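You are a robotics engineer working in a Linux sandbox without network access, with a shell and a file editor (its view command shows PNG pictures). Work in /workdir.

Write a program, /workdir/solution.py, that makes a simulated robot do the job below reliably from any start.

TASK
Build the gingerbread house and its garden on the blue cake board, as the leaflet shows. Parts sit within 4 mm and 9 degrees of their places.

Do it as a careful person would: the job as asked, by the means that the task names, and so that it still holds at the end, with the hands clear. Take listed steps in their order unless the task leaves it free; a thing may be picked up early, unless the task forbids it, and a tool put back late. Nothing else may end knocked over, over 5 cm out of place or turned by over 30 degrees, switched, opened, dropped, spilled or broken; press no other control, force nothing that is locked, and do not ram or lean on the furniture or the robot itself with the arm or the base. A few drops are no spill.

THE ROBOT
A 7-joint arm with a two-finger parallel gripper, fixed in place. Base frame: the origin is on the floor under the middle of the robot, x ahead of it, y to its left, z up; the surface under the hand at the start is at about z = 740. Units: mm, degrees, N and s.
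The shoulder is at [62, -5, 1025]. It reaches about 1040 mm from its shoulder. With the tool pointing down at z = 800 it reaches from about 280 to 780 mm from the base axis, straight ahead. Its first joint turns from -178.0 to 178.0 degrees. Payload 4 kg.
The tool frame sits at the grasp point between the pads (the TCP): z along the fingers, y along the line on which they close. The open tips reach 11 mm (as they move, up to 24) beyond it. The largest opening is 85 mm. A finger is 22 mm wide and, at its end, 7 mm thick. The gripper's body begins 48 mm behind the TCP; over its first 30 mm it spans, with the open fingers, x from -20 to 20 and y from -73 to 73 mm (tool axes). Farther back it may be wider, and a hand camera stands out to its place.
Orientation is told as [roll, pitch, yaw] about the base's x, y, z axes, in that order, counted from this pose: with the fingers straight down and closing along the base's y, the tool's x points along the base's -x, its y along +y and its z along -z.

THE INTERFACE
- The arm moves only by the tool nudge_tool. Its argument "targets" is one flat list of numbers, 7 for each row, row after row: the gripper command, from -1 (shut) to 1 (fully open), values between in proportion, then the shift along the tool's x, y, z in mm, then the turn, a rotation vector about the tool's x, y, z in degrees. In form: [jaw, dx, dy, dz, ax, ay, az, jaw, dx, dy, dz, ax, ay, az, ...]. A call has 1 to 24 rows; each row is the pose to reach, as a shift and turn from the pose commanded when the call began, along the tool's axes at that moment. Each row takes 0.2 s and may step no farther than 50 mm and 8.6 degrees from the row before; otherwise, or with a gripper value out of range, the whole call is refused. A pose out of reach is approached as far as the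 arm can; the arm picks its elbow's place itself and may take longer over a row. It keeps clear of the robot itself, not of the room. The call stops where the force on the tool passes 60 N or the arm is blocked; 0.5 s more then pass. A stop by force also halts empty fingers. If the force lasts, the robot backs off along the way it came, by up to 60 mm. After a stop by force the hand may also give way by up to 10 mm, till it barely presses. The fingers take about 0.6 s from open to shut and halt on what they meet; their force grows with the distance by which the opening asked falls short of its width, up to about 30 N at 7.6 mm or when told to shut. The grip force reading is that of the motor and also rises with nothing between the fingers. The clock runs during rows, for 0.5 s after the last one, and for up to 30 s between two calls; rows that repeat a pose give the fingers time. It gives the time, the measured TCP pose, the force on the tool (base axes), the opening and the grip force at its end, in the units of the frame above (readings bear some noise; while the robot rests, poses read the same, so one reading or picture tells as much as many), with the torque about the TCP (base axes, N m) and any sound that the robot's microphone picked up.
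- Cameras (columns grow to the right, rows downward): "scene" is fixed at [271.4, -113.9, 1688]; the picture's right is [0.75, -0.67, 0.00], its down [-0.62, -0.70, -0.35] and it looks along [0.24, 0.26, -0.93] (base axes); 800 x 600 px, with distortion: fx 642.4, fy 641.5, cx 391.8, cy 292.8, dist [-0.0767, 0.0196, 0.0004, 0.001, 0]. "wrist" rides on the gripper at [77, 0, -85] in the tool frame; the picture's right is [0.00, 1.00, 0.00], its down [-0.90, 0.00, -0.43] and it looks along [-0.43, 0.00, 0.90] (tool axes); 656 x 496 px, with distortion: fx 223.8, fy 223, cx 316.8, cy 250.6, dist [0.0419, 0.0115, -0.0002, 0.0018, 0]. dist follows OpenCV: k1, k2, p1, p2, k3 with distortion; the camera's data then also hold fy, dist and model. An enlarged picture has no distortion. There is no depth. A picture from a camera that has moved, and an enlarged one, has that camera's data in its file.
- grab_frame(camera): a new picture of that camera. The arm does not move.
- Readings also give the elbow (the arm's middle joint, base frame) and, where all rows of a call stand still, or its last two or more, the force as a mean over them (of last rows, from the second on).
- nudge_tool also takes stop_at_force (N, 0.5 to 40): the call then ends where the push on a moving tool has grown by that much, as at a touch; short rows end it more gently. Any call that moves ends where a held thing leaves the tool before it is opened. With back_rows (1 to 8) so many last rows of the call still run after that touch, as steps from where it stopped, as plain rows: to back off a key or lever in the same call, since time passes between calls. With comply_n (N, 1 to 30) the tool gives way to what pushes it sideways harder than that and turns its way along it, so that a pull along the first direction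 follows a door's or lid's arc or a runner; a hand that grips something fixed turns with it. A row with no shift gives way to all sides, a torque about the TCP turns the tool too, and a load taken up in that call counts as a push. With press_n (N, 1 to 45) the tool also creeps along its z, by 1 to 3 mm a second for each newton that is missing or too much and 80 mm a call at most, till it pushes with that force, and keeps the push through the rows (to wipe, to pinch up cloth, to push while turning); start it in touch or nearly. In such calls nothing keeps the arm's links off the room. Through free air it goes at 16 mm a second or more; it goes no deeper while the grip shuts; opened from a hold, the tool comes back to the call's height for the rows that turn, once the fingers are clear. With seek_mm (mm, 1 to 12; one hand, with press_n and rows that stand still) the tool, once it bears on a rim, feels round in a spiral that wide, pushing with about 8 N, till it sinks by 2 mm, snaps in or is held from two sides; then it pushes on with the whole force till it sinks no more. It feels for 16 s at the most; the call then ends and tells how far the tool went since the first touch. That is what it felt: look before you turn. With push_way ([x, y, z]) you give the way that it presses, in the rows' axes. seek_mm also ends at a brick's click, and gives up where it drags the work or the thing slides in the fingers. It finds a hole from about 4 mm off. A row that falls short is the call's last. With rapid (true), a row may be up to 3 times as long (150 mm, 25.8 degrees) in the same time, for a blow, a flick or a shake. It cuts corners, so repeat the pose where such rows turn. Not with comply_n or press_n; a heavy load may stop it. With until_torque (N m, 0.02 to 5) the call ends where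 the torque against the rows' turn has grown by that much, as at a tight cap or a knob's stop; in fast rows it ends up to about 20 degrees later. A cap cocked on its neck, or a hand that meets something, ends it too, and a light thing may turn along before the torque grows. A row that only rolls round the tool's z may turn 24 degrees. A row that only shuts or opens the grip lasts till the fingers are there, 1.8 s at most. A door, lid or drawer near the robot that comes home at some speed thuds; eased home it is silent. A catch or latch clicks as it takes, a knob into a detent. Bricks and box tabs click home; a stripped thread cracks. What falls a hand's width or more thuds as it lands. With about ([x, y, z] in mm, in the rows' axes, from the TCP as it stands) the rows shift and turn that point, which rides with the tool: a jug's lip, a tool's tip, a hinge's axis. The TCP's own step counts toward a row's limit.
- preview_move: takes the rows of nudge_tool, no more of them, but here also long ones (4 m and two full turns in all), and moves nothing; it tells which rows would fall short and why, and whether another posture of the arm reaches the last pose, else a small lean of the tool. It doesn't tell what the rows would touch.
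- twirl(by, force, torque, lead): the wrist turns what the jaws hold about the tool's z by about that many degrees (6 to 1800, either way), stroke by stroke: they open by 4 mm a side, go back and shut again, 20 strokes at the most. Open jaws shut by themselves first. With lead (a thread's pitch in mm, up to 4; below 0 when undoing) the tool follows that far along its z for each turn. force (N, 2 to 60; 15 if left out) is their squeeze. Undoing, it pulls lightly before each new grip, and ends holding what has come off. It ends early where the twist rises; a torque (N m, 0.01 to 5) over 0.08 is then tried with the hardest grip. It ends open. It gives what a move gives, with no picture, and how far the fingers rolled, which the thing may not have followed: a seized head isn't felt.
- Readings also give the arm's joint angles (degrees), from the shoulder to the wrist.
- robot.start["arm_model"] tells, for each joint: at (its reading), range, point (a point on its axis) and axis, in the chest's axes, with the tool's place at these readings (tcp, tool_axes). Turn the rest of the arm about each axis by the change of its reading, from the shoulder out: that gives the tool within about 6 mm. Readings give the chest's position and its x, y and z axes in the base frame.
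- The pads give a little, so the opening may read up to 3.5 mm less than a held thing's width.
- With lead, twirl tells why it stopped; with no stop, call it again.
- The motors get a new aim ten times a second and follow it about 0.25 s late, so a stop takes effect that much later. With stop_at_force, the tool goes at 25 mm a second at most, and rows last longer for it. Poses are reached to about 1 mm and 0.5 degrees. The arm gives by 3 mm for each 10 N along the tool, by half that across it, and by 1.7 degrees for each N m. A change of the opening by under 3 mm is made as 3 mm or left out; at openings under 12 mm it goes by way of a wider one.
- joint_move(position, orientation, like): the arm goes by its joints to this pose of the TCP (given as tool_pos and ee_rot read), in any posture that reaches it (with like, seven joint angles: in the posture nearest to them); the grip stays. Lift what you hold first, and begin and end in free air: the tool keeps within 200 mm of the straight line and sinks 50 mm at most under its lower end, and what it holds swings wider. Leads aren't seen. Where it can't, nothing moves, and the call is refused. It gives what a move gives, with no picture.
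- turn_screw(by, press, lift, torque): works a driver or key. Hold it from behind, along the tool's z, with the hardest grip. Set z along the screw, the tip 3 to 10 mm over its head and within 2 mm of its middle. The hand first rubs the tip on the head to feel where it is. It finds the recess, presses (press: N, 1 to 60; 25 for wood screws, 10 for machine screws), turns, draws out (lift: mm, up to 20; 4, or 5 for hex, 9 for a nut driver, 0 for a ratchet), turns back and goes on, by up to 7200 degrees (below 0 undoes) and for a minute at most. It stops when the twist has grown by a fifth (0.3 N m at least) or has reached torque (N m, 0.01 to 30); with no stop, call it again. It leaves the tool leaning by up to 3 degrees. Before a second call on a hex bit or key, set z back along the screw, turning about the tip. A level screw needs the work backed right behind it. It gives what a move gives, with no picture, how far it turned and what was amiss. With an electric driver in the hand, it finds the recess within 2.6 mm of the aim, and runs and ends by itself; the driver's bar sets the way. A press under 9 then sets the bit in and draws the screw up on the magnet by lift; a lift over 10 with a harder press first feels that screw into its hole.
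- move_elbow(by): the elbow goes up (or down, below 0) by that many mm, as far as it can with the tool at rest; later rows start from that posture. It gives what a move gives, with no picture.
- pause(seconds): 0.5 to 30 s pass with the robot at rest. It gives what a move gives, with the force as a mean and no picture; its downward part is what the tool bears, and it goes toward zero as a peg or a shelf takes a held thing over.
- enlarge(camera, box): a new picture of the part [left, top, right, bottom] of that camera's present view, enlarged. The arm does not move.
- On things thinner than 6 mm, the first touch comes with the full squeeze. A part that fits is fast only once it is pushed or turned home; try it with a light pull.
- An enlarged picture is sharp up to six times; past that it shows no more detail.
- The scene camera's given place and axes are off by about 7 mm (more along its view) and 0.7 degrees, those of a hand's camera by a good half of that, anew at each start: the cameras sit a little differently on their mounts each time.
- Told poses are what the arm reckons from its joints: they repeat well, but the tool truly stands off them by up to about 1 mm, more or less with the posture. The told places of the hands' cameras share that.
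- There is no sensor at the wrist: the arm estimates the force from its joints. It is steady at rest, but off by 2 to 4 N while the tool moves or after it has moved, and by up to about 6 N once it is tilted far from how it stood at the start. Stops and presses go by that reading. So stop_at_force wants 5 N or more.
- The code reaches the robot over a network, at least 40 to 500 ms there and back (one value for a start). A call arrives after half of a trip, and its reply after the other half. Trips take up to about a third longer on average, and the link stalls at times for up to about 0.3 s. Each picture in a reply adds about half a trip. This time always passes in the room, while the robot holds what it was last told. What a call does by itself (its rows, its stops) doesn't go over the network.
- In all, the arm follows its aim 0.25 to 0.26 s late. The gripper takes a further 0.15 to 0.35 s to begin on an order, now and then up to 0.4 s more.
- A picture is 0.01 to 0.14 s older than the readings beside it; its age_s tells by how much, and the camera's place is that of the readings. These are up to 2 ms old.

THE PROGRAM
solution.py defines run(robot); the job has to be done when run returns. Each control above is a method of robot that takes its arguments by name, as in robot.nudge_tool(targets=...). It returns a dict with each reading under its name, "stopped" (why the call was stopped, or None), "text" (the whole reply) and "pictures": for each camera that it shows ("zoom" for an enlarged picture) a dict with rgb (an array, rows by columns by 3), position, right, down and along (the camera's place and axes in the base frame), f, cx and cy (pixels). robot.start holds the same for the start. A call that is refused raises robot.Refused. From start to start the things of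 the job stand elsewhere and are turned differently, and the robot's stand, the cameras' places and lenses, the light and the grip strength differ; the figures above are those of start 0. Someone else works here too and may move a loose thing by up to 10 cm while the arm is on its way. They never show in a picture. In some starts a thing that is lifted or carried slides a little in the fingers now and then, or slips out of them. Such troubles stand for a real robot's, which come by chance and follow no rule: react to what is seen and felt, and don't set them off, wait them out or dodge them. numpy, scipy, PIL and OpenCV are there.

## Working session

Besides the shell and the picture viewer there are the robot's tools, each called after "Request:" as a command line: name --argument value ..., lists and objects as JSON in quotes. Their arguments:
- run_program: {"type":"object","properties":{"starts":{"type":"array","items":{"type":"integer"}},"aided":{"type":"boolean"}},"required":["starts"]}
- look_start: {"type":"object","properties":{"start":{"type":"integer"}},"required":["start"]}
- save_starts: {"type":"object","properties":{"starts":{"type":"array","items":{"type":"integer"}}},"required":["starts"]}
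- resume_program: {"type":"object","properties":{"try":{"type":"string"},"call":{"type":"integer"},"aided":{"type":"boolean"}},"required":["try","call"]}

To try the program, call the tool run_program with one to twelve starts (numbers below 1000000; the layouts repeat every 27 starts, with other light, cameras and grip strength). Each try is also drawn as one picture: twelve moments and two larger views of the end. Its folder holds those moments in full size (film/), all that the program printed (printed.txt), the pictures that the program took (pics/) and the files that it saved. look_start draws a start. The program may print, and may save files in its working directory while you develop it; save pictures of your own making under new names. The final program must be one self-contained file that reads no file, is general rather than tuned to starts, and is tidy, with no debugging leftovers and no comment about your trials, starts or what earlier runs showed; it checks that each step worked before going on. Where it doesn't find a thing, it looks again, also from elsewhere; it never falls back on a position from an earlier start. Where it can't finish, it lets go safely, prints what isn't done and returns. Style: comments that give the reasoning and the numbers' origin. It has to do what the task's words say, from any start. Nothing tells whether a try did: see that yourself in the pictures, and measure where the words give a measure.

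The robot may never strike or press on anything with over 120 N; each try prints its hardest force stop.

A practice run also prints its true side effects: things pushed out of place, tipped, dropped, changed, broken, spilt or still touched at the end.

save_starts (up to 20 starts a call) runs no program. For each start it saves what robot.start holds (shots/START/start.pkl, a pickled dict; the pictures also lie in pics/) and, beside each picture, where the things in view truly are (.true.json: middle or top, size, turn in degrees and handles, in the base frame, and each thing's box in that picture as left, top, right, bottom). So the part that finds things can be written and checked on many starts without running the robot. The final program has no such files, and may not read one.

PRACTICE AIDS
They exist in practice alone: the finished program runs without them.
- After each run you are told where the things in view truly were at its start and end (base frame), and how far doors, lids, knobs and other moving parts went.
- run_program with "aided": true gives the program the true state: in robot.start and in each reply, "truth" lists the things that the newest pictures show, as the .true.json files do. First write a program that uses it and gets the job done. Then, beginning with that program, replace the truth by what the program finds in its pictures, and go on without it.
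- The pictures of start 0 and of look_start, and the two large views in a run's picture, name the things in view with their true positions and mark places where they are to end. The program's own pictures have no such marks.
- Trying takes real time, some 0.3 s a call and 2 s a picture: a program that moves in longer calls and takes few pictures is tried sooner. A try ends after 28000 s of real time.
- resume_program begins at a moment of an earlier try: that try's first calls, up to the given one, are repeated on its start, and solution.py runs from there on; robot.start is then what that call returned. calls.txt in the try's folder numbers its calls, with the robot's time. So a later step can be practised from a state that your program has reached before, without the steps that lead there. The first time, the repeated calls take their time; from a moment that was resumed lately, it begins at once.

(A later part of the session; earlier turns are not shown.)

Request:
run_program --starts '[1053,2001,2002,2003,2004,2005]'

```text
start 1053: the program ran to its end; ended at 799 s after 371 calls; force stops 0; side effects: none; picture: runs/088_start1053/film.png
truly, at the start (base frame, mm): blue cake board middle [528.0, 159.0, 754.0], turned -86.0 degrees; gingerbread window gable middle [572.0, 387.0, 803.0], turned -90.0 degrees; gingerbread door gable middle [617.0, 387.0, 803.0], turned -90.0 degrees; gingerbread side piece middle [347.0, 389.0, 781.0], turned -90.0 degrees; gingerbread side piece middle [392.0, 389.0, 781.0], turned -90.0 degrees; gingerbread roof piece middle [428.0, -68.0, 762.0], turned 0.0 degrees; gingerbread roof piece middle [520.0, -68.0, 762.0], turned 0.0 degrees; gingerbread chimney middle [655.0, -57.0, 751.0], turned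 106.0 degrees; forked tree half middle [482.0, 388.0, 783.0], turned -90.0 degrees; pointed tree half middle [527.0, 388.0, 793.0], turned -90.0 degrees; gingerbread figure middle [437.0, 388.0, 783.0], turned -90.0 degrees; red lollipop middle [582.0, -93.0, 758.0], turned -14.0 degrees; yellow lollipop middle [600.0, -23.0, 784.0], turned -90.0 degrees; gingerbread fence middle [323.0, -68.0, 766.0], turned -90.0 degrees; gingerbread fence middle [365.0, -68.0, 766.0], turned -90.0 degrees; flat holder middle [463.0, -68.0, 752.0], turned -90.0 degrees
truly, at the end (base frame, mm): blue cake board middle [528.0, 159.0, 754.0], turned -86.0 degrees; gingerbread window gable middle [619.0, 165.0, 807.0], turned -86.0 degrees; gingerbread door gable middle [541.0, 159.0, 807.0], turned -86.0 degrees; gingerbread roof piece middle [577.0, 199.0, 847.0], turned -86.0 degrees; gingerbread roof piece middle [583.0, 125.0, 847.0], turned 94.0 degrees; gingerbread chimney middle [580.0, 162.0, 876.0], turned 94.0 degrees; forked tree half middle [490.0, 243.0, 787.0], turned -86.0 degrees; pointed tree half middle [490.0, 243.0, 797.0], turned -176.0 degrees; gingerbread figure middle [505.0, 74.0, 787.0], turned -86.0 degrees; red lollipop middle [467.0, 176.0, 788.0], turned 55.0 degrees; yellow lollipop middle [472.0, 130.0, 788.0], turned -55.0 degrees; gingerbread fence middle [425.0, 223.0, 770.0], turned 94.0 degrees; gingerbread fence middle [436.0, 80.0, 770.0], turned 94.0 degrees; slotted holder middle [482.0, 388.0, 749.0], turned -90.0 degrees; dolly peg middle [350.0, 501.0, 747.0], turned -85.0 degrees
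right roof: it isn't where it was
red lollipop: the arm was stopped: stopped in row 5: the force on the tool changed by as much as was asked; the commanded pose now lies on the row's line, as far along as the tool got
All parts are in their places.

start 2001: the program ran to its end; ended at 575 s after 274 calls; force stops 0; side effects: none; picture: runs/088_start2001/film.png
truly, at the start (base frame, mm): blue cake board middle [293.0, 503.0, 754.0], turned -46.0 degrees; gingerbread window gable middle [161.0, 723.0, 803.0], turned -44.0 degrees; gingerbread door gable middle [192.0, 755.0, 803.0], turned -44.0 degrees; gingerbread side piece middle [3.0, 562.0, 781.0], turned -44.0 degrees; gingerbread side piece middle [35.0, 594.0, 781.0], turned -44.0 degrees; gingerbread roof piece middle [421.0, 325.0, 762.0], turned 45.0 degrees; gingerbread roof piece middle [486.0, 390.0, 762.0], turned 45.0 degrees; gingerbread chimney middle [542.0, 446.0, 768.0], turned -45.0 degrees; forked tree half middle [98.0, 659.0, 783.0], turned -44.0 degrees; pointed tree half middle [129.0, 691.0, 793.0], turned -44.0 degrees; gingerbread figure middle [66.0, 626.0, 783.0], turned -44.0 degrees; red lollipop middle [574.0, 411.0, 784.0], turned -45.0 degrees; yellow lollipop middle [511.0, 479.0, 784.0], turned -45.0 degrees; gingerbread fence middle [347.0, 251.0, 766.0], turned -45.0 degrees; gingerbread fence middle [377.0, 281.0, 766.0], turned -45.0 degrees; peg block middle [467.0, 142.0, 760.0], turned -45.0 degrees
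truly, at the end (base frame, mm): blue cake board middle [293.0, 503.0, 754.0], turned -46.0 degrees; gingerbread window gable middle [358.0, 566.0, 807.0], turned -46.0 degrees; gingerbread door gable middle [302.0, 512.0, 807.0], turned -46.0 degrees; gingerbread roof piece middle [305.0, 566.0, 847.0], turned 134.0 degrees; gingerbread roof piece middle [357.0, 513.0, 847.0], turned 134.0 degrees; gingerbread chimney middle [330.0, 539.0, 875.0], turned 134.0 degrees; forked tree half middle [209.0, 543.0, 787.0], turned -46.0 degrees; pointed tree half middle [209.0, 544.0, 797.0], turned -136.0 degrees; gingerbread figure middle [329.0, 423.0, 787.0], turned -46.0 degrees; red lollipop middle [232.0, 479.0, 788.0], turned -1.0 degrees; yellow lollipop middle [270.0, 447.0, 788.0], turned -30.0 degrees; gingerbread fence middle [172.0, 486.0, 770.0], turned 135.0 degrees; gingerbread fence middle [273.0, 383.0, 770.0], turned 134.0 degrees; slotted holder middle [98.0, 659.0, 749.0], turned -44.0 degrees
All parts are in their places.

start 2002: the program ran to its end; ended at 760 s after 335 calls; force stops 0; side effects: none; picture: runs/088_start2002/film.png
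truly, at the start (base frame, mm): blue cake board middle [587.0, 319.0, 754.0], turned -90.0 degrees; gingerbread window gable middle [611.0, 548.0, 803.0], turned -87.0 degrees; gingerbread door gable middle [656.0, 550.0, 803.0], turned -87.0 degrees; gingerbread side piece middle [386.0, 538.0, 781.0], turned -87.0 degrees; gingerbread side piece middle [431.0, 540.0, 781.0], turned -87.0 degrees; gingerbread roof piece middle [478.0, 96.0, 762.0], turned -2.0 degrees; gingerbread roof piece middle [570.0, 92.0, 762.0], turned -2.0 degrees; gingerbread chimney middle [647.0, 89.0, 768.0], turned -92.0 degrees; forked tree half middle [521.0, 544.0, 783.0], turned -87.0 degrees; pointed tree half middle [566.0, 546.0, 793.0], turned -87.0 degrees; gingerbread figure middle [476.0, 542.0, 783.0], turned -87.0 degrees; red lollipop middle [627.0, 49.0, 757.0], turned 9.0 degrees; yellow lollipop middle [665.0, 153.0, 753.0], turned 72.0 degrees; gingerbread fence middle [373.0, 100.0, 766.0], turned -92.0 degrees; gingerbread fence middle [415.0, 98.0, 766.0], turned -92.0 degrees; flat holder middle [513.0, 95.0, 752.0], turned -92.0 degrees
truly, at the end (base frame, mm): blue cake board middle [587.0, 319.0, 754.0], turned -90.0 degrees; gingerbread window gable middle [678.0, 319.0, 807.0], turned -90.0 degrees; gingerbread door gable middle [600.0, 319.0, 807.0], turned -90.0 degrees; gingerbread side piece middle [639.0, 364.0, 785.0], turned 180.0 degrees; gingerbread side piece middle [639.0, 276.0, 785.0], turned 180.0 degrees; gingerbread roof piece middle [640.0, 357.0, 847.0], turned 90.0 degrees; gingerbread roof piece middle [639.0, 282.0, 847.0], turned 90.0 degrees; gingerbread chimney middle [639.0, 319.0, 875.0], turned -90.0 degrees; forked tree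 half middle [556.0, 408.0, 787.0], turned -90.0 degrees; pointed tree half middle [555.0, 408.0, 797.0], turned 180.0 degrees; gingerbread figure middle [557.0, 237.0, 787.0], turned -90.0 degrees; red lollipop middle [528.0, 346.0, 788.0], turned 158.0 degrees; yellow lollipop middle [529.0, 293.0, 788.0], turned 143.0 degrees; gingerbread fence middle [490.0, 392.0, 770.0], turned -90.0 degrees; gingerbread fence middle [488.0, 248.0, 770.0], turned -90.0 degrees; flat holder middle [513.0, 95.0, 752.0], turned -92.0 degrees
All parts are in their places.

start 2003: the program ran to its end; ended at 615 s after 280 calls; force stops 0; side effects: none; picture: runs/088_start2003/film.png
truly, at the start (base frame, mm): blue cake board middle [399.0, 557.0, 754.0], turned 129.0 degrees; gingerbread window gable middle [251.0, 737.0, 803.0], turned -46.0 degrees; gingerbread door gable middle [284.0, 768.0, 803.0], turned -46.0 degrees; gingerbread side piece middle [89.0, 581.0, 781.0], turned -46.0 degrees; gingerbread side piece middle [121.0, 612.0, 781.0], turned -46.0 degrees; gingerbread roof piece middle [492.0, 325.0, 762.0], turned 45.0 degrees; gingerbread roof piece middle [557.0, 390.0, 762.0], turned 45.0 degrees; gingerbread chimney middle [628.0, 489.0, 758.0], turned -51.0 degrees; forked tree half middle [186.0, 674.0, 783.0], turned -46.0 degrees; pointed tree half middle [219.0, 705.0, 793.0], turned -46.0 degrees; gingerbread figure middle [154.0, 643.0, 783.0], turned -46.0 degrees; red lollipop middle [645.0, 411.0, 784.0], turned -45.0 degrees; yellow lollipop middle [599.0, 452.0, 757.0], turned -53.0 degrees; gingerbread fence middle [418.0, 251.0, 766.0], turned -45.0 degrees; gingerbread fence middle [448.0, 281.0, 766.0], turned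 -45.0 degrees; slotted holder middle [186.0, 674.0, 749.0], turned -46.0 degrees
truly, at the end (base frame, mm): blue cake board middle [399.0, 557.0, 754.0], turned 129.0 degrees; gingerbread window gable middle [329.0, 499.0, 807.0], turned -51.0 degrees; gingerbread door gable middle [390.0, 549.0, 807.0], turned -51.0 degrees; gingerbread side piece middle [387.0, 491.0, 785.0], turned -141.0 degrees; gingerbread side piece middle [332.0, 559.0, 785.0], turned -141.0 degrees; gingerbread roof piece middle [383.0, 495.0, 847.0], turned 129.0 degrees; gingerbread roof piece middle [336.0, 553.0, 847.0], turned 129.0 degrees; gingerbread chimney middle [359.0, 523.0, 875.0], turned -51.0 degrees; forked tree half middle [481.0, 509.0, 787.0], turned -51.0 degrees; pointed tree half middle [481.0, 509.0, 797.0], turned -141.0 degrees; gingerbread figure middle [372.0, 639.0, 787.0], turned -51.0 degrees; red lollipop middle [458.0, 576.0, 788.0], turned -36.0 degrees; yellow lollipop middle [429.0, 612.0, 788.0], turned 123.0 degrees; gingerbread fence middle [521.0, 563.0, 770.0], turned 129.0 degrees; gingerbread fence middle [430.0, 674.0, 770.0], turned -51.0 degrees; peg block middle [537.0, 142.0, 760.0], turned -45.0 degrees
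All parts are in their places.

start 2004: the program ran to its end; ended at 598 s after 274 calls; force stops 0; side effects: none; picture: runs/088_start2004/film.png
truly, at the start (base frame, mm): blue cake board middle [578.0, 207.0, 754.0], turned -88.0 degrees; gingerbread window gable middle [578.0, 429.0, 803.0], turned -92.0 degrees; gingerbread door gable middle [623.0, 427.0, 803.0], turned -92.0 degrees; gingerbread side piece middle [353.0, 436.0, 781.0], turned -92.0 degrees; gingerbread side piece middle [398.0, 435.0, 781.0], turned -92.0 degrees; gingerbread roof piece middle [478.0, -18.0, 762.0], turned 0.0 degrees; gingerbread roof piece middle [570.0, -18.0, 762.0], turned 0.0 degrees; gingerbread chimney middle [648.0, -18.0, 768.0], turned -90.0 degrees; forked tree half middle [488.0, 432.0, 783.0], turned -92.0 degrees; pointed tree half middle [533.0, 430.0, 793.0], turned -92.0 degrees; gingerbread figure middle [443.0, 433.0, 783.0], turned -92.0 degrees; red lollipop middle [647.0, -66.0, 784.0], turned -90.0 degrees; yellow lollipop middle [650.0, 27.0, 784.0], turned -90.0 degrees; gingerbread fence middle [373.0, -18.0, 766.0], turned -90.0 degrees; gingerbread fence middle [415.0, -18.0, 766.0], turned -90.0 degrees; flat holder middle [513.0, -18.0, 752.0], turned -90.0 degrees
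truly, at the end (base frame, mm): blue cake board middle [578.0, 207.0, 754.0], turned -88.0 degrees; gingerbread window gable middle [669.0, 211.0, 807.0], turned -87.0 degrees; gingerbread door gable middle [590.0, 207.0, 807.0], turned -88.0 degrees; gingerbread roof piece middle [628.0, 247.0, 847.0], turned 93.0 degrees; gingerbread roof piece middle [631.0, 172.0, 847.0], turned 93.0 degrees; gingerbread chimney middle [629.0, 210.0, 875.0], turned 93.0 degrees; forked tree half middle [542.0, 293.0, 787.0], turned -88.0 degrees; pointed tree half middle [543.0, 294.0, 797.0], turned -178.0 degrees; gingerbread figure middle [550.0, 123.0, 787.0], turned -88.0 degrees; red lollipop middle [518.0, 229.0, 788.0], turned -43.0 degrees; yellow lollipop middle [521.0, 181.0, 788.0], turned -87.0 degrees; gingerbread fence middle [477.0, 275.0, 770.0], turned 92.0 degrees; gingerbread fence middle [482.0, 132.0, 770.0], turned 92.0 degrees; slotted holder middle [488.0, 432.0, 749.0], turned -92.0 degrees
All parts are in their places.

start 2005: the program ran to its end; ended at 553 s after 262 calls; force stops 0; side effects: none; picture: runs/088_start2005/film.png
truly, at the start (base frame, mm): blue cake board middle [263.0, 485.0, 754.0], turned -143.0 degrees; gingerbread window gable middle [187.0, 736.0, 803.0], turned -45.0 degrees; gingerbread door gable middle [219.0, 768.0, 803.0], turned -45.0 degrees; gingerbread side piece middle [28.0, 577.0, 781.0], turned -45.0 degrees; gingerbread side piece middle [60.0, 609.0, 781.0], turned -45.0 degrees; gingerbread roof piece middle [421.0, 325.0, 762.0], turned 45.0 degrees; gingerbread roof piece middle [486.0, 390.0, 762.0], turned 45.0 degrees; gingerbread chimney middle [542.0, 446.0, 768.0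], turned -45.0 degrees; forked tree half middle [124.0, 672.0, 783.0], turned -45.0 degrees; pointed tree half middle [155.0, 704.0, 793.0], turned -45.0 degrees; gingerbread figure middle [92.0, 641.0, 783.0], turned -45.0 degrees; red lollipop middle [574.0, 411.0, 784.0], turned -45.0 degrees; yellow lollipop middle [511.0, 479.0, 784.0], turned -45.0 degrees; gingerbread fence middle [347.0, 251.0, 766.0], turned -45.0 degrees; gingerbread fence middle [377.0, 281.0, 766.0], turned -45.0 degrees; flat holder middle [446.0, 350.0, 752.0], turned -45.0 degrees
truly, at the end (base frame, mm): blue cake board middle [263.0, 485.0, 754.0], turned -143.0 degrees; gingerbread window gable middle [317.0, 412.0, 807.0], turned -144.0 degrees; gingerbread door gable middle [270.0, 475.0, 807.0], turned -143.0 degrees; gingerbread side piece middle [259.0, 418.0, 785.0], turned -53.0 degrees; gingerbread roof piece middle [323.0, 467.0, 847.0], turned 37.0 degrees; gingerbread roof piece middle [264.0, 421.0, 847.0], turned 37.0 degrees; gingerbread chimney middle [294.0, 443.0, 875.0], turned 37.0 degrees; forked tree half middle [314.0, 563.0, 787.0], turned -143.0 degrees; pointed tree half middle [314.0, 564.0, 797.0], turned -53.0 degrees; gingerbread figure middle [179.0, 460.0, 787.0], turned -143.0 degrees; red lollipop middle [248.0, 546.0, 788.0], turned -9.0 degrees; yellow lollipop middle [211.0, 520.0, 788.0], turned -23.0 degrees; gingerbread fence middle [263.0, 607.0, 770.0], turned 36.0 degrees; gingerbread fence middle [147.0, 522.0, 770.0], turned 37.0 degrees; peg block middle [467.0, 142.0, 760.0], turned -45.0 degrees; flat holder middle [446.0, 350.0, 752.0], turned -45.0 degrees
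All parts are in their places.
```

```bash
cd /workdir; md5sum solution.py bak/solution_final_088.py; ls runs | tail -8; sed -n 1,80p dev/endcheck.py
```

```text
534381d4a31c88331577b85846cc61db  solution.py
534381d4a31c88331577b85846cc61db  bak/solution_final_088.py
086_start100
087_start58
088_start1053
088_start2001
088_start2002
088_start2003
088_start2004
088_start2005
"""usage: endcheck.py < lines 'start: name x y z turn; ...' (board first)"""
import sys,numpy as np
G={'W':[(0,91,807,0)],'D':[(0,13,807,0)],'S':[(-44,52,785,90),(44,52,785,90)],'R':[(-37.5,52,847,0),(37.5,52,847,0)],
   'C':[(0,52,875,0)],'TF':[(-88,-32,787,0)],'TP':[(-88,-32,797,90)],'M':[(82,-30,787,0)],'LR':[(-24,-58,788,None)],'LY':[(24,-58,788,None)],
   'F':[(-72,-98,770,0),(72,-98,770,0)]}
for line in sys.stdin:
    if not line.strip(): continue
    s,rest=line.split(':'); items=[i.split() for i in rest.split(';')]
    b=np.array(items[0][1:],float); a=np.radians(b[3]); R=np.array([[np.cos(a),np.sin(a)],[-np.sin(a),np.cos(a)]])
    out=[];worst=(0,0)
    for it in items[1:]:
        v=np.array(it[1:],float); p=np.r_[R@(v[:2]-b[:2]),v[2]]
        d,g=min(((np.linalg.norm(p-g[:3]),g) for g in G[it[0]]),key=lambda x:x[0])
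        t=0 if g[3] is None else abs((v[3]-b[3]-g[3]+90)%180-90)
        out.append(f'{it[0]} {d:.1f}/{t:.0f}'); worst=(max(worst[0],d),max(worst[1],t))
    print(s,'worst %.1f mm %.0f deg |'%worst,', '.join(out))
```

```bash
cd /workdir; python dev/endcheck.py <<'E'
1053: B 528 159 754 -86; W 619 165 807 -86; D 541 159 807 -86; R 577 199 847 -86; R 583 125 847 94; C 580 162 876 94; TF 490 243 787 -86; TP 490 243 797 -176; M 505 74 787 -86; LR 467 176 788 0; LY 472 130 788 0; F 425 223 770 94; F 436 80 770 94
2001: B 293 503 754 -46; W 358 566 807 -46; D 302 512 807 -46; R 305 566 847 134; R 357 513 847 134; C 330 539 875 134; TF 209 543 787 -46; TP 209 544 797 -136; M 329 423 787 -46; LR 232 479 788 0; LY 270 447 788 0; F 172 486 770 135; F 273 383 770 134
2002: B 587 319 754 -90; W 678 319 807 -90; D 600 319 807 -90; S 639 364 785 180; S 639 276 785 180; R 640 357 847 90; R 639 282 847 90; C 639 319 875 -90; TF 556 408 787 -90; TP 555 408 797 180; M 557 237 787 -90; LR 528 346 788 0; LY 529 293 788 0; F 490 392 770 -90; F 488 248 770 -90
2003: B 399 557 754 129; W 329 499 807 -51; D 390 549 807 -51; S 387 491 785 -141; S 332 559 785 -141; R 383 495 847 129; R 336 553 847 129; C 359 523 875 -51; TF 481 509 787 -51; TP 481 509 797 -141; M 372 639 787 -51; LR 458 576 788 0; LY 429 612 788 0; F 521 563 770 129; F 430 674 770 -51
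2004: B 578 207 754 -88; W 669 211 807 -87; D 590 207 807 -88; R 628 247 847 93; R 631 172 847 93; C 629 210 875 93; TF 542 293 787 -88; TP 543 294 797 -178; M 550 123 787 -88; LR 518 229 788 0; LY 521 181 788 0; F 477 275 770 92; F 482 132 770 92
2005: B 263 485 754 -143; W 317 412 807 -144; D 270 475 807 -143; S 259 418 785 -53; R 323 467 847 37; R 264 421 847 37; C 294 443 875 37; TF 314 563 787 -143; TP 314 564 797 -53; M 179 460 787 -143; LR 248 546 788 0; LY 211 520 788 0; F 263 607 770 36; F 147 522 770 37
E
ls runs/088_start2001; ls runs/088_start2001/film
```

```text
1053 worst 3.2 mm 0 deg | W 0.4/0, D 0.9/0, R 1.1/0, R 0.6/0, C 1.2/0, TF 1.6/0, TP 1.6/0, M 1.6/0, LR 3.2/0, LY 1.0/0, F 1.0/0, F 0.8/0
2001 worst 2.8 mm 1 deg | W 0.5/0, D 0.4/0, R 0.7/0, R 1.0/0, C 0.4/0, TF 1.1/0, TP 0.2/0, M 0.6/0, LR 2.8/0, LY 2.6/0, F 0.9/1, F 0.5/0
2002 worst 3.2 mm 0 deg | W 0.0/0, D 0.0/0, S 1.0/0, S 1.0/0, R 1.1/0, R 0.5/0, C 0.0/0, TF 1.4/0, TP 1.0/0, M 0.0/0, LR 3.2/0, LY 2.0/0, F 1.4/0, F 1.4/0
2003 worst 1.8 mm 0 deg | W 1.0/0, D 1.1/0, S 1.2/0, S 1.2/0, R 0.8/0, R 1.1/0, C 1.3/0, TF 1.8/0, TP 1.8/0, M 1.4/0, LR 1.6/0, LY 0.2/0, F 0.6/0, F 0.6/0
2004 worst 1.5 mm 1 deg | W 0.8/1, D 1.1/0, R 1.0/1, R 0.7/1, C 1.5/1, TF 1.3/0, TP 0.2/0, M 1.3/0, LR 1.2/0, LY 0.1/0, F 0.8/0, F 0.7/0
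2005 worst 3.7 mm 1 deg | W 0.8/1, D 0.9/0, S 1.0/0, R 1.6/0, R 0.4/0, C 0.6/0, TF 0.5/0, TP 0.5/0, M 0.6/0, LR 0.8/0, LY 3.7/0, F 1.5/1, F 2.1/0
calls.txt
film
film.png
pics
printed.txt
solution.py
00_0s.png
01_34s.png
02_61s.png
03_96s.png
04_124s.png
05_161s.png
06_194s.png
07_244s.png
08_312s.png
09_389s.png
10_484s.png
11_575s.png
```

Request:
run_program --starts '[2006,2007,2008,2009,2010,2011]'

```text
start 2006: the program ran to its end; ended at 596 s after 277 calls; force stops 0; side effects: none; picture: runs/089_start2006/film.png
truly, at the start (base frame, mm): blue cake board middle [532.0, 267.0, 754.0], turned -92.0 degrees; gingerbread window gable middle [603.0, 488.0, 803.0], turned -90.0 degrees; gingerbread door gable middle [648.0, 488.0, 803.0], turned -90.0 degrees; gingerbread side piece middle [378.0, 488.0, 781.0], turned -90.0 degrees; gingerbread side piece middle [423.0, 488.0, 781.0], turned -90.0 degrees; gingerbread roof piece middle [478.0, 32.0, 762.0], turned 0.0 degrees; gingerbread roof piece middle [570.0, 32.0, 762.0], turned 0.0 degrees; gingerbread chimney middle [648.0, 32.0, 768.0], turned -90.0 degrees; forked tree half middle [513.0, 488.0, 783.0], turned -90.0 degrees; pointed tree half middle [558.0, 488.0, 793.0], turned -90.0 degrees; gingerbread figure middle [468.0, 488.0, 783.0], turned -90.0 degrees; red lollipop middle [647.0, -15.0, 784.0], turned -90.0 degrees; yellow lollipop middle [640.0, 128.0, 747.0], turned -80.0 degrees; gingerbread fence middle [373.0, 32.0, 766.0], turned -90.0 degrees; gingerbread fence middle [415.0, 32.0, 766.0], turned -90.0 degrees; dolly peg middle [400.0, 601.0, 747.0], turned -85.0 degrees
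truly, at the end (base frame, mm): blue cake board middle [532.0, 267.0, 754.0], turned -92.0 degrees; gingerbread window gable middle [623.0, 262.0, 807.0], turned -93.0 degrees; gingerbread door gable middle [544.0, 265.0, 807.0], turned -92.0 degrees; gingerbread side piece middle [586.0, 309.0, 785.0], turned 178.0 degrees; gingerbread side piece middle [582.0, 221.0, 785.0], turned 178.0 degrees; gingerbread roof piece middle [585.0, 301.0, 847.0], turned 88.0 degrees; gingerbread roof piece middle [582.0, 226.0, 847.0], turned 88.0 degrees; gingerbread chimney middle [583.0, 264.0, 875.0], turned -92.0 degrees; forked tree half middle [504.0, 356.0, 787.0], turned -93.0 degrees; pointed tree half middle [504.0, 356.0, 797.0], turned 177.0 degrees; gingerbread figure middle [498.0, 186.0, 787.0], turned -93.0 degrees; red lollipop middle [476.0, 295.0, 788.0], turned -47.0 degrees; yellow lollipop middle [471.0, 243.0, 788.0], turned -119.0 degrees; gingerbread fence middle [437.0, 343.0, 770.0], turned -92.0 degrees; gingerbread fence middle [430.0, 199.0, 770.0], turned -92.0 degrees; flat holder middle [513.0, 32.0, 752.0], turned -90.0 degrees
All parts are in their places.

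start 2007: the program ran to its end; ended at 665 s after 294 calls; force stops 0; side effects: none; picture: runs/089_start2007/film.png
truly, at the start (base frame, mm): blue cake board middle [319.0, 552.0, 754.0], turned -43.0 degrees; gingerbread window gable middle [171.0, 718.0, 803.0], turned -49.0 degrees; gingerbread door gable middle [205.0, 748.0, 803.0], turned -49.0 degrees; gingerbread side piece middle [2.0, 570.0, 781.0], turned -49.0 degrees; gingerbread side piece middle [36.0, 600.0, 781.0], turned -49.0 degrees; gingerbread roof piece middle [421.0, 325.0, 762.0], turned 45.0 degrees; gingerbread roof piece middle [486.0, 390.0, 762.0], turned 45.0 degrees; gingerbread chimney middle [542.0, 446.0, 768.0], turned -45.0 degrees; forked tree half middle [104.0, 659.0, 783.0], turned -49.0 degrees; pointed tree half middle [137.0, 689.0, 793.0], turned -49.0 degrees; gingerbread figure middle [70.0, 629.0, 783.0], turned -49.0 degrees; red lollipop middle [574.0, 411.0, 784.0], turned -45.0 degrees; yellow lollipop middle [486.0, 483.0, 753.0], turned 5.0 degrees; gingerbread fence middle [347.0, 251.0, 766.0], turned -45.0 degrees; gingerbread fence middle [377.0, 281.0, 766.0], turned -45.0 degrees; dolly peg middle [-36.0, 672.0, 747.0], turned -40.0 degrees
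truly, at the end (base frame, mm): blue cake board middle [319.0, 552.0, 754.0], turned -43.0 degrees; gingerbread window gable middle [381.0, 618.0, 807.0], turned -43.0 degrees; gingerbread door gable middle [328.0, 561.0, 807.0], turned -43.0 degrees; gingerbread roof piece middle [327.0, 615.0, 847.0], turned 137.0 degrees; gingerbread roof piece middle [382.0, 564.0, 847.0], turned 137.0 degrees; gingerbread chimney middle [354.0, 589.0, 875.0], turned 137.0 degrees; forked tree half middle [233.0, 587.0, 787.0], turned -43.0 degrees; pointed tree half middle [234.0, 587.0, 797.0], turned -133.0 degrees; gingerbread figure middle [359.0, 473.0, 787.0], turned -43.0 degrees; red lollipop middle [262.0, 525.0, 788.0], turned -13.0 degrees; yellow lollipop middle [300.0, 494.0, 788.0], turned 21.0 degrees; gingerbread fence middle [199.0, 529.0, 770.0], turned 137.0 degrees; gingerbread fence middle [305.0, 431.0, 770.0], turned 137.0 degrees; slotted holder middle [104.0, 659.0, 749.0], turned -49.0 degrees; dolly peg middle [-36.0, 672.0, 747.0], turned -40.0 degrees
All parts are in their places.

start 2008: the program ran to its end; ended at 666 s after 318 calls; force stops 0; side effects: none; picture: runs/089_start2008/film.png
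truly, at the start (base frame, mm): blue cake board middle [334.0, 502.0, 754.0], turned -44.0 degrees; gingerbread window gable middle [223.0, 701.0, 803.0], turned -45.0 degrees; gingerbread door gable middle [255.0, 733.0, 803.0], turned -45.0 degrees; gingerbread side piece middle [64.0, 542.0, 781.0], turned -45.0 degrees; gingerbread side piece middle [95.0, 573.0, 781.0], turned -45.0 degrees; gingerbread roof piece middle [457.0, 290.0, 762.0], turned 45.0 degrees; gingerbread roof piece middle [522.0, 355.0, 762.0], turned 45.0 degrees; gingerbread chimney middle [595.0, 472.0, 751.0], turned 118.0 degrees; forked tree half middle [159.0, 637.0, 783.0], turned -45.0 degrees; pointed tree half middle [191.0, 669.0, 793.0], turned -45.0 degrees; gingerbread figure middle [127.0, 605.0, 783.0], turned -45.0 degrees; red lollipop middle [610.0, 376.0, 784.0], turned -45.0 degrees; yellow lollipop middle [521.0, 439.0, 755.0], turned 42.0 degrees; gingerbread fence middle [383.0, 216.0, 766.0], turned -45.0 degrees; gingerbread fence middle [412.0, 245.0, 766.0], turned -45.0 degrees; slotted holder middle [159.0, 637.0, 749.0], turned -45.0 degrees
truly, at the end (base frame, mm): blue cake board middle [334.0, 502.0, 754.0], turned -44.0 degrees; gingerbread window gable middle [398.0, 567.0, 807.0], turned -44.0 degrees; gingerbread door gable middle [344.0, 511.0, 807.0], turned -44.0 degrees; gingerbread side piece middle [339.0, 571.0, 785.0], turned -134.0 degrees; gingerbread roof piece middle [344.0, 565.0, 847.0], turned 136.0 degrees; gingerbread roof piece middle [398.0, 513.0, 847.0], turned 136.0 degrees; gingerbread chimney middle [371.0, 539.0, 875.0], turned 136.0 degrees; forked tree half middle [249.0, 539.0, 787.0], turned -44.0 degrees; pointed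 tree half middle [250.0, 539.0, 797.0], turned -134.0 degrees; gingerbread figure middle [373.0, 423.0, 787.0], turned -44.0 degrees; red lollipop middle [277.0, 477.0, 788.0], turned -17.0 degrees; yellow lollipop middle [313.0, 444.0, 788.0], turned 148.0 degrees; gingerbread fence middle [214.0, 481.0, 770.0], turned 136.0 degrees; gingerbread fence middle [318.0, 381.0, 770.0], turned 136.0 degrees; dolly peg middle [-1.0, 637.0, 747.0], turned -40.0 degrees; slotted holder middle [159.0, 637.0, 749.0], turned -45.0 degrees
All parts are in their places.

start 2009: the program ran to its end; ended at 503 s after 266 calls; force stops 0; side effects: none; picture: runs/089_start2009/film.png
truly, at the start (base frame, mm): blue cake board middle [529.0, 258.0, 754.0], turned -86.0 degrees; gingerbread window gable middle [531.0, 483.0, 803.0], turned -93.0 degrees; gingerbread door gable middle [576.0, 481.0, 803.0], turned -93.0 degrees; gingerbread side piece middle [306.0, 494.0, 781.0], turned -93.0 degrees; gingerbread side piece middle [351.0, 492.0, 781.0], turned -93.0 degrees; gingerbread roof piece middle [416.0, 38.0, 762.0], turned 0.0 degrees; gingerbread roof piece middle [508.0, 37.0, 762.0], turned 0.0 degrees; gingerbread chimney middle [586.0, 37.0, 768.0], turned -90.0 degrees; forked tree half middle [441.0, 487.0, 783.0], turned -93.0 degrees; pointed tree half middle [486.0, 485.0, 793.0], turned -93.0 degrees; gingerbread figure middle [396.0, 490.0, 783.0], turned -93.0 degrees; red lollipop middle [585.0, -11.0, 784.0], turned -90.0 degrees; yellow lollipop middle [587.0, 82.0, 784.0], turned -90.0 degrees; gingerbread fence middle [311.0, 38.0, 766.0], turned -90.0 degrees; gingerbread fence middle [353.0, 38.0, 766.0], turned -90.0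 degrees; flat holder middle [451.0, 37.0, 752.0], turned -90.0 degrees
truly, at the end (base frame, mm): blue cake board middle [529.0, 258.0, 754.0], turned -86.0 degrees; gingerbread window gable middle [620.0, 265.0, 807.0], turned -86.0 degrees; gingerbread door gable middle [542.0, 259.0, 807.0], turned -86.0 degrees; gingerbread roof piece middle [579.0, 299.0, 847.0], turned 94.0 degrees; gingerbread roof piece middle [583.0, 225.0, 847.0], turned 94.0 degrees; gingerbread chimney middle [580.0, 262.0, 875.0], turned -86.0 degrees; forked tree half middle [492.0, 345.0, 787.0], turned -86.0 degrees; pointed tree half middle [492.0, 344.0, 797.0], turned -176.0 degrees; gingerbread figure middle [504.0, 174.0, 787.0], turned -86.0 degrees; red lollipop middle [469.0, 279.0, 788.0], turned -56.0 degrees; yellow lollipop middle [472.0, 231.0, 788.0], turned -57.0 degrees; gingerbread fence middle [426.0, 325.0, 770.0], turned -86.0 degrees; gingerbread fence middle [436.0, 180.0, 770.0], turned -86.0 degrees; slotted holder middle [441.0, 487.0, 749.0], turned -93.0 degrees
All parts are in their places.

start 2010: the program ran to its end; ended at 591 s after 278 calls; force stops 0; side effects: none; picture: runs/089_start2010/film.png
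truly, at the start (base frame, mm): blue cake board middle [421.0, 309.0, 754.0], turned 179.0 degrees; gingerbread window gable middle [583.0, 540.0, 803.0], turned -84.0 degrees; gingerbread door gable middle [627.0, 545.0, 803.0], turned -84.0 degrees; gingerbread side piece middle [359.0, 516.0, 781.0], turned -84.0 degrees; gingerbread side piece middle [404.0, 521.0, 781.0], turned -84.0 degrees; gingerbread roof piece middle [428.0, 82.0, 762.0], turned 0.0 degrees; gingerbread roof piece middle [520.0, 82.0, 762.0], turned 0.0 degrees; gingerbread chimney middle [644.0, 89.0, 763.0], turned -55.0 degrees; forked tree half middle [493.0, 531.0, 783.0], turned -84.0 degrees; pointed tree half middle [538.0, 535.0, 793.0], turned -84.0 degrees; gingerbread figure middle [448.0, 526.0, 783.0], turned -84.0 degrees; red lollipop middle [597.0, 34.0, 784.0], turned -90.0 degrees; yellow lollipop middle [599.0, 127.0, 784.0], turned -90.0 degrees; gingerbread fence middle [323.0, 82.0, 766.0], turned -90.0 degrees; gingerbread fence middle [365.0, 82.0, 766.0], turned -90.0 degrees; folded t-shirt middle [513.0, -103.0, 771.0], turned -89.0 degrees
truly, at the end (base frame, mm): blue cake board middle [421.0, 309.0, 754.0], turned 179.0 degrees; gingerbread window gable middle [420.0, 219.0, 807.0], turned 179.0 degrees; gingerbread door gable middle [420.0, 297.0, 807.0], turned 179.0 degrees; gingerbread roof piece middle [457.0, 257.0, 847.0], turned 179.0 degrees; gingerbread roof piece middle [383.0, 258.0, 847.0], turned -1.0 degrees; gingerbread chimney middle [420.0, 258.0, 875.0], turned -1.0 degrees; forked tree half middle [509.0, 341.0, 787.0], turned 179.0 degrees; pointed tree half middle [508.0, 341.0, 797.0], turned -91.0 degrees; gingerbread figure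 middle [339.0, 340.0, 787.0], turned 179.0 degrees; red lollipop middle [445.0, 365.0, 788.0], turned -37.0 degrees; yellow lollipop middle [398.0, 369.0, 788.0], turned -60.0 degrees; gingerbread fence middle [495.0, 407.0, 770.0], turned 179.0 degrees; gingerbread fence middle [350.0, 409.0, 770.0], turned 179.0 degrees; flat holder middle [462.0, 82.0, 752.0], turned -90.0 degrees; peg block middle [330.0, -80.0, 760.0], turned -90.0 degrees; folded t-shirt middle [513.0, -103.0, 771.0], turned -89.0 degrees
All parts are in their places.

start 2011: the program ran to its end; ended at 636 s after 264 calls; force stops 0; side effects: none; picture: runs/089_start2011/film.png
truly, at the start (base frame, mm): blue cake board middle [475.0, 269.0, 754.0], turned 7.0 degrees; gingerbread window gable middle [583.0, 500.0, 803.0], turned -89.0 degrees; gingerbread door gable middle [628.0, 501.0, 803.0], turned -89.0 degrees; gingerbread side piece middle [358.0, 497.0, 781.0], turned -89.0 degrees; gingerbread side piece middle [403.0, 497.0, 781.0], turned -89.0 degrees; gingerbread roof piece middle [478.0, 32.0, 762.0], turned 0.0 degrees; gingerbread roof piece middle [570.0, 32.0, 762.0], turned 0.0 degrees; gingerbread chimney middle [648.0, 32.0, 768.0], turned -90.0 degrees; forked tree half middle [493.0, 499.0, 783.0], turned -89.0 degrees; pointed tree half middle [538.0, 500.0, 793.0], turned -89.0 degrees; gingerbread figure middle [448.0, 498.0, 783.0], turned -89.0 degrees; red lollipop middle [687.0, 106.0, 748.0], turned 37.0 degrees; yellow lollipop middle [650.0, 77.0, 784.0], turned -90.0 degrees; gingerbread fence middle [373.0, 32.0, 766.0], turned -90.0 degrees; gingerbread fence middle [415.0, 32.0, 766.0], turned -90.0 degrees; slotted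 holder middle [493.0, 499.0, 749.0], turned -89.0 degrees
truly, at the end (base frame, mm): blue cake board middle [475.0, 269.0, 754.0], turned 7.0 degrees; gingerbread window gable middle [464.0, 360.0, 807.0], turned -173.0 degrees; gingerbread door gable middle [472.0, 282.0, 807.0], turned -173.0 degrees; gingerbread side piece middle [424.0, 317.0, 785.0], turned -83.0 degrees; gingerbread side piece middle [512.0, 327.0, 785.0], turned -83.0 degrees; gingerbread roof piece middle [431.0, 316.0, 847.0], turned 7.0 degrees; gingerbread roof piece middle [505.0, 326.0, 847.0], turned 7.0 degrees; gingerbread chimney middle [468.0, 321.0, 875.0], turned -173.0 degrees; forked tree half middle [391.0, 227.0, 787.0], turned -173.0 degrees; pointed tree half middle [391.0, 228.0, 797.0], turned -83.0 degrees; gingerbread figure middle [559.0, 249.0, 787.0], turned -173.0 degrees; red lollipop middle [455.0, 209.0, 788.0], turned -173.0 degrees; yellow lollipop middle [508.0, 216.0, 788.0], turned -113.0 degrees; gingerbread fence middle [416.0, 163.0, 770.0], turned -173.0 degrees; gingerbread fence middle [558.0, 180.0, 770.0], turned -173.0 degrees
All parts are in their places.
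```

```bash
cd /workdir; python dev/endcheck.py <<'E'
2006: B 532 267 754 -92; W 623 262 807 -93; D 544 265 807 -92; S 586 309 785 178; S 582 221 785 178; R 585 301 847 88; R 582 226 847 88; C 583 264 875 -92; TF 504 356 787 -93; TP 504 356 797 177; M 498 186 787 -93; LR 476 295 788 0; LY 471 243 788 0; F 437 343 770 -92; F 430 199 770 -92
2007: B 319 552 754 -43; W 381 618 807 -43; D 328 561 807 -43; R 327 615 847 137; R 382 564 847 137; C 354 589 875 137; TF 233 587 787 -43; TP 234 587 797 -133; M 359 473 787 -43; LR 262 525 788 0; LY 300 494 788 0; F 199 529 770 137; F 305 431 770 137
2008: B 334 502 754 -44; W 398 567 807 -44; D 344 511 807 -44; S 339 571 785 -134; R 344 565 847 136; R 398 513 847 136; C 371 539 875 136; TF 249 539 787 -44; TP 250 539 797 -134; M 373 423 787 -44; LR 277 477 788 0; LY 313 444 788 0; F 214 481 770 136; F 318 381 770 136
2009: B 529 258 754 -86; W 620 265 807 -86; D 542 259 807 -86; R 579 299 847 94; R 583 225 847 94; C 580 262 875 -86; TF 492 345 787 -86; TP 492 344 797 -176; M 504 174 787 -86; LR 469 279 788 0; LY 472 231 788 0; F 426 325 770 -86; F 436 180 770 -86
2010: B 421 309 754 179; W 420 219 807 179; D 420 297 807 179; R 457 257 847 179; R 383 258 847 -1; C 420 258 875 -1; TF 509 341 787 179; TP 508 341 797 -91; M 339 340 787 179; LR 445 365 788 0; LY 398 369 788 0; F 495 407 770 179; F 350 409 770 179
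2011: B 475 269 754 7; W 464 360 807 -173; D 472 282 807 -173; S 424 317 785 -83; S 512 327 785 -83; R 431 316 847 7; R 505 326 847 7; C 468 321 875 -173; TF 391 227 787 -173; TP 391 228 797 -83; M 559 249 787 -173; LR 455 209 788 0; LY 508 216 788 0; F 416 163 770 -173; F 558 180 770 -173
E
```

```text
2006 worst 3.0 mm 1 deg | W 1.8/1, D 1.8/0, S 0.5/0, S 0.5/0, R 1.7/0, R 1.8/0, C 1.5/0, TF 0.9/1, TP 0.9/1, M 1.2/1, LR 2.3/0, LY 3.0/0, F 0.8/0, F 1.6/0
2007 worst 3.1 mm 0 deg | W 0.6/0, D 0.5/0, R 0.6/0, R 0.5/0, C 1.1/0, TF 1.6/0, TP 2.0/0, M 1.2/0, LR 1.0/0, LY 3.1/0, F 0.7/0, F 0.3/0
2008 worst 2.1 mm 0 deg | W 0.9/0, D 1.0/0, S 1.2/0, R 1.0/0, R 1.0/0, C 1.0/0, TF 1.2/0, TP 1.9/0, M 1.0/0, LR 0.6/0, LY 2.1/0, F 0.5/0, F 0.6/0
2009 worst 2.0 mm 0 deg | W 0.7/0, D 0.1/0, R 0.7/0, R 0.9/0, C 0.9/0, TF 1.8/0, TP 1.2/0, M 0.8/0, LR 1.2/0, LY 1.3/0, F 2.0/0, F 0.7/0
2010 worst 2.2 mm 0 deg | W 1.1/0, D 1.3/0, R 0.9/0, R 0.5/0, C 1.0/0, TF 1.6/0, TP 2.2/0, M 0.7/0, LR 1.9/0, LY 1.6/0, F 1.3/0, F 1.0/0
2011 worst 3.3 mm 0 deg | W 0.7/0, D 1.4/0, S 2.0/0, S 1.1/0, R 0.4/0, R 1.2/0, C 0.8/0, TF 0.7/0, TP 1.6/0, M 1.1/0, LR 3.3/0, LY 2.7/0, F 0.5/0, F 0.6/0
```

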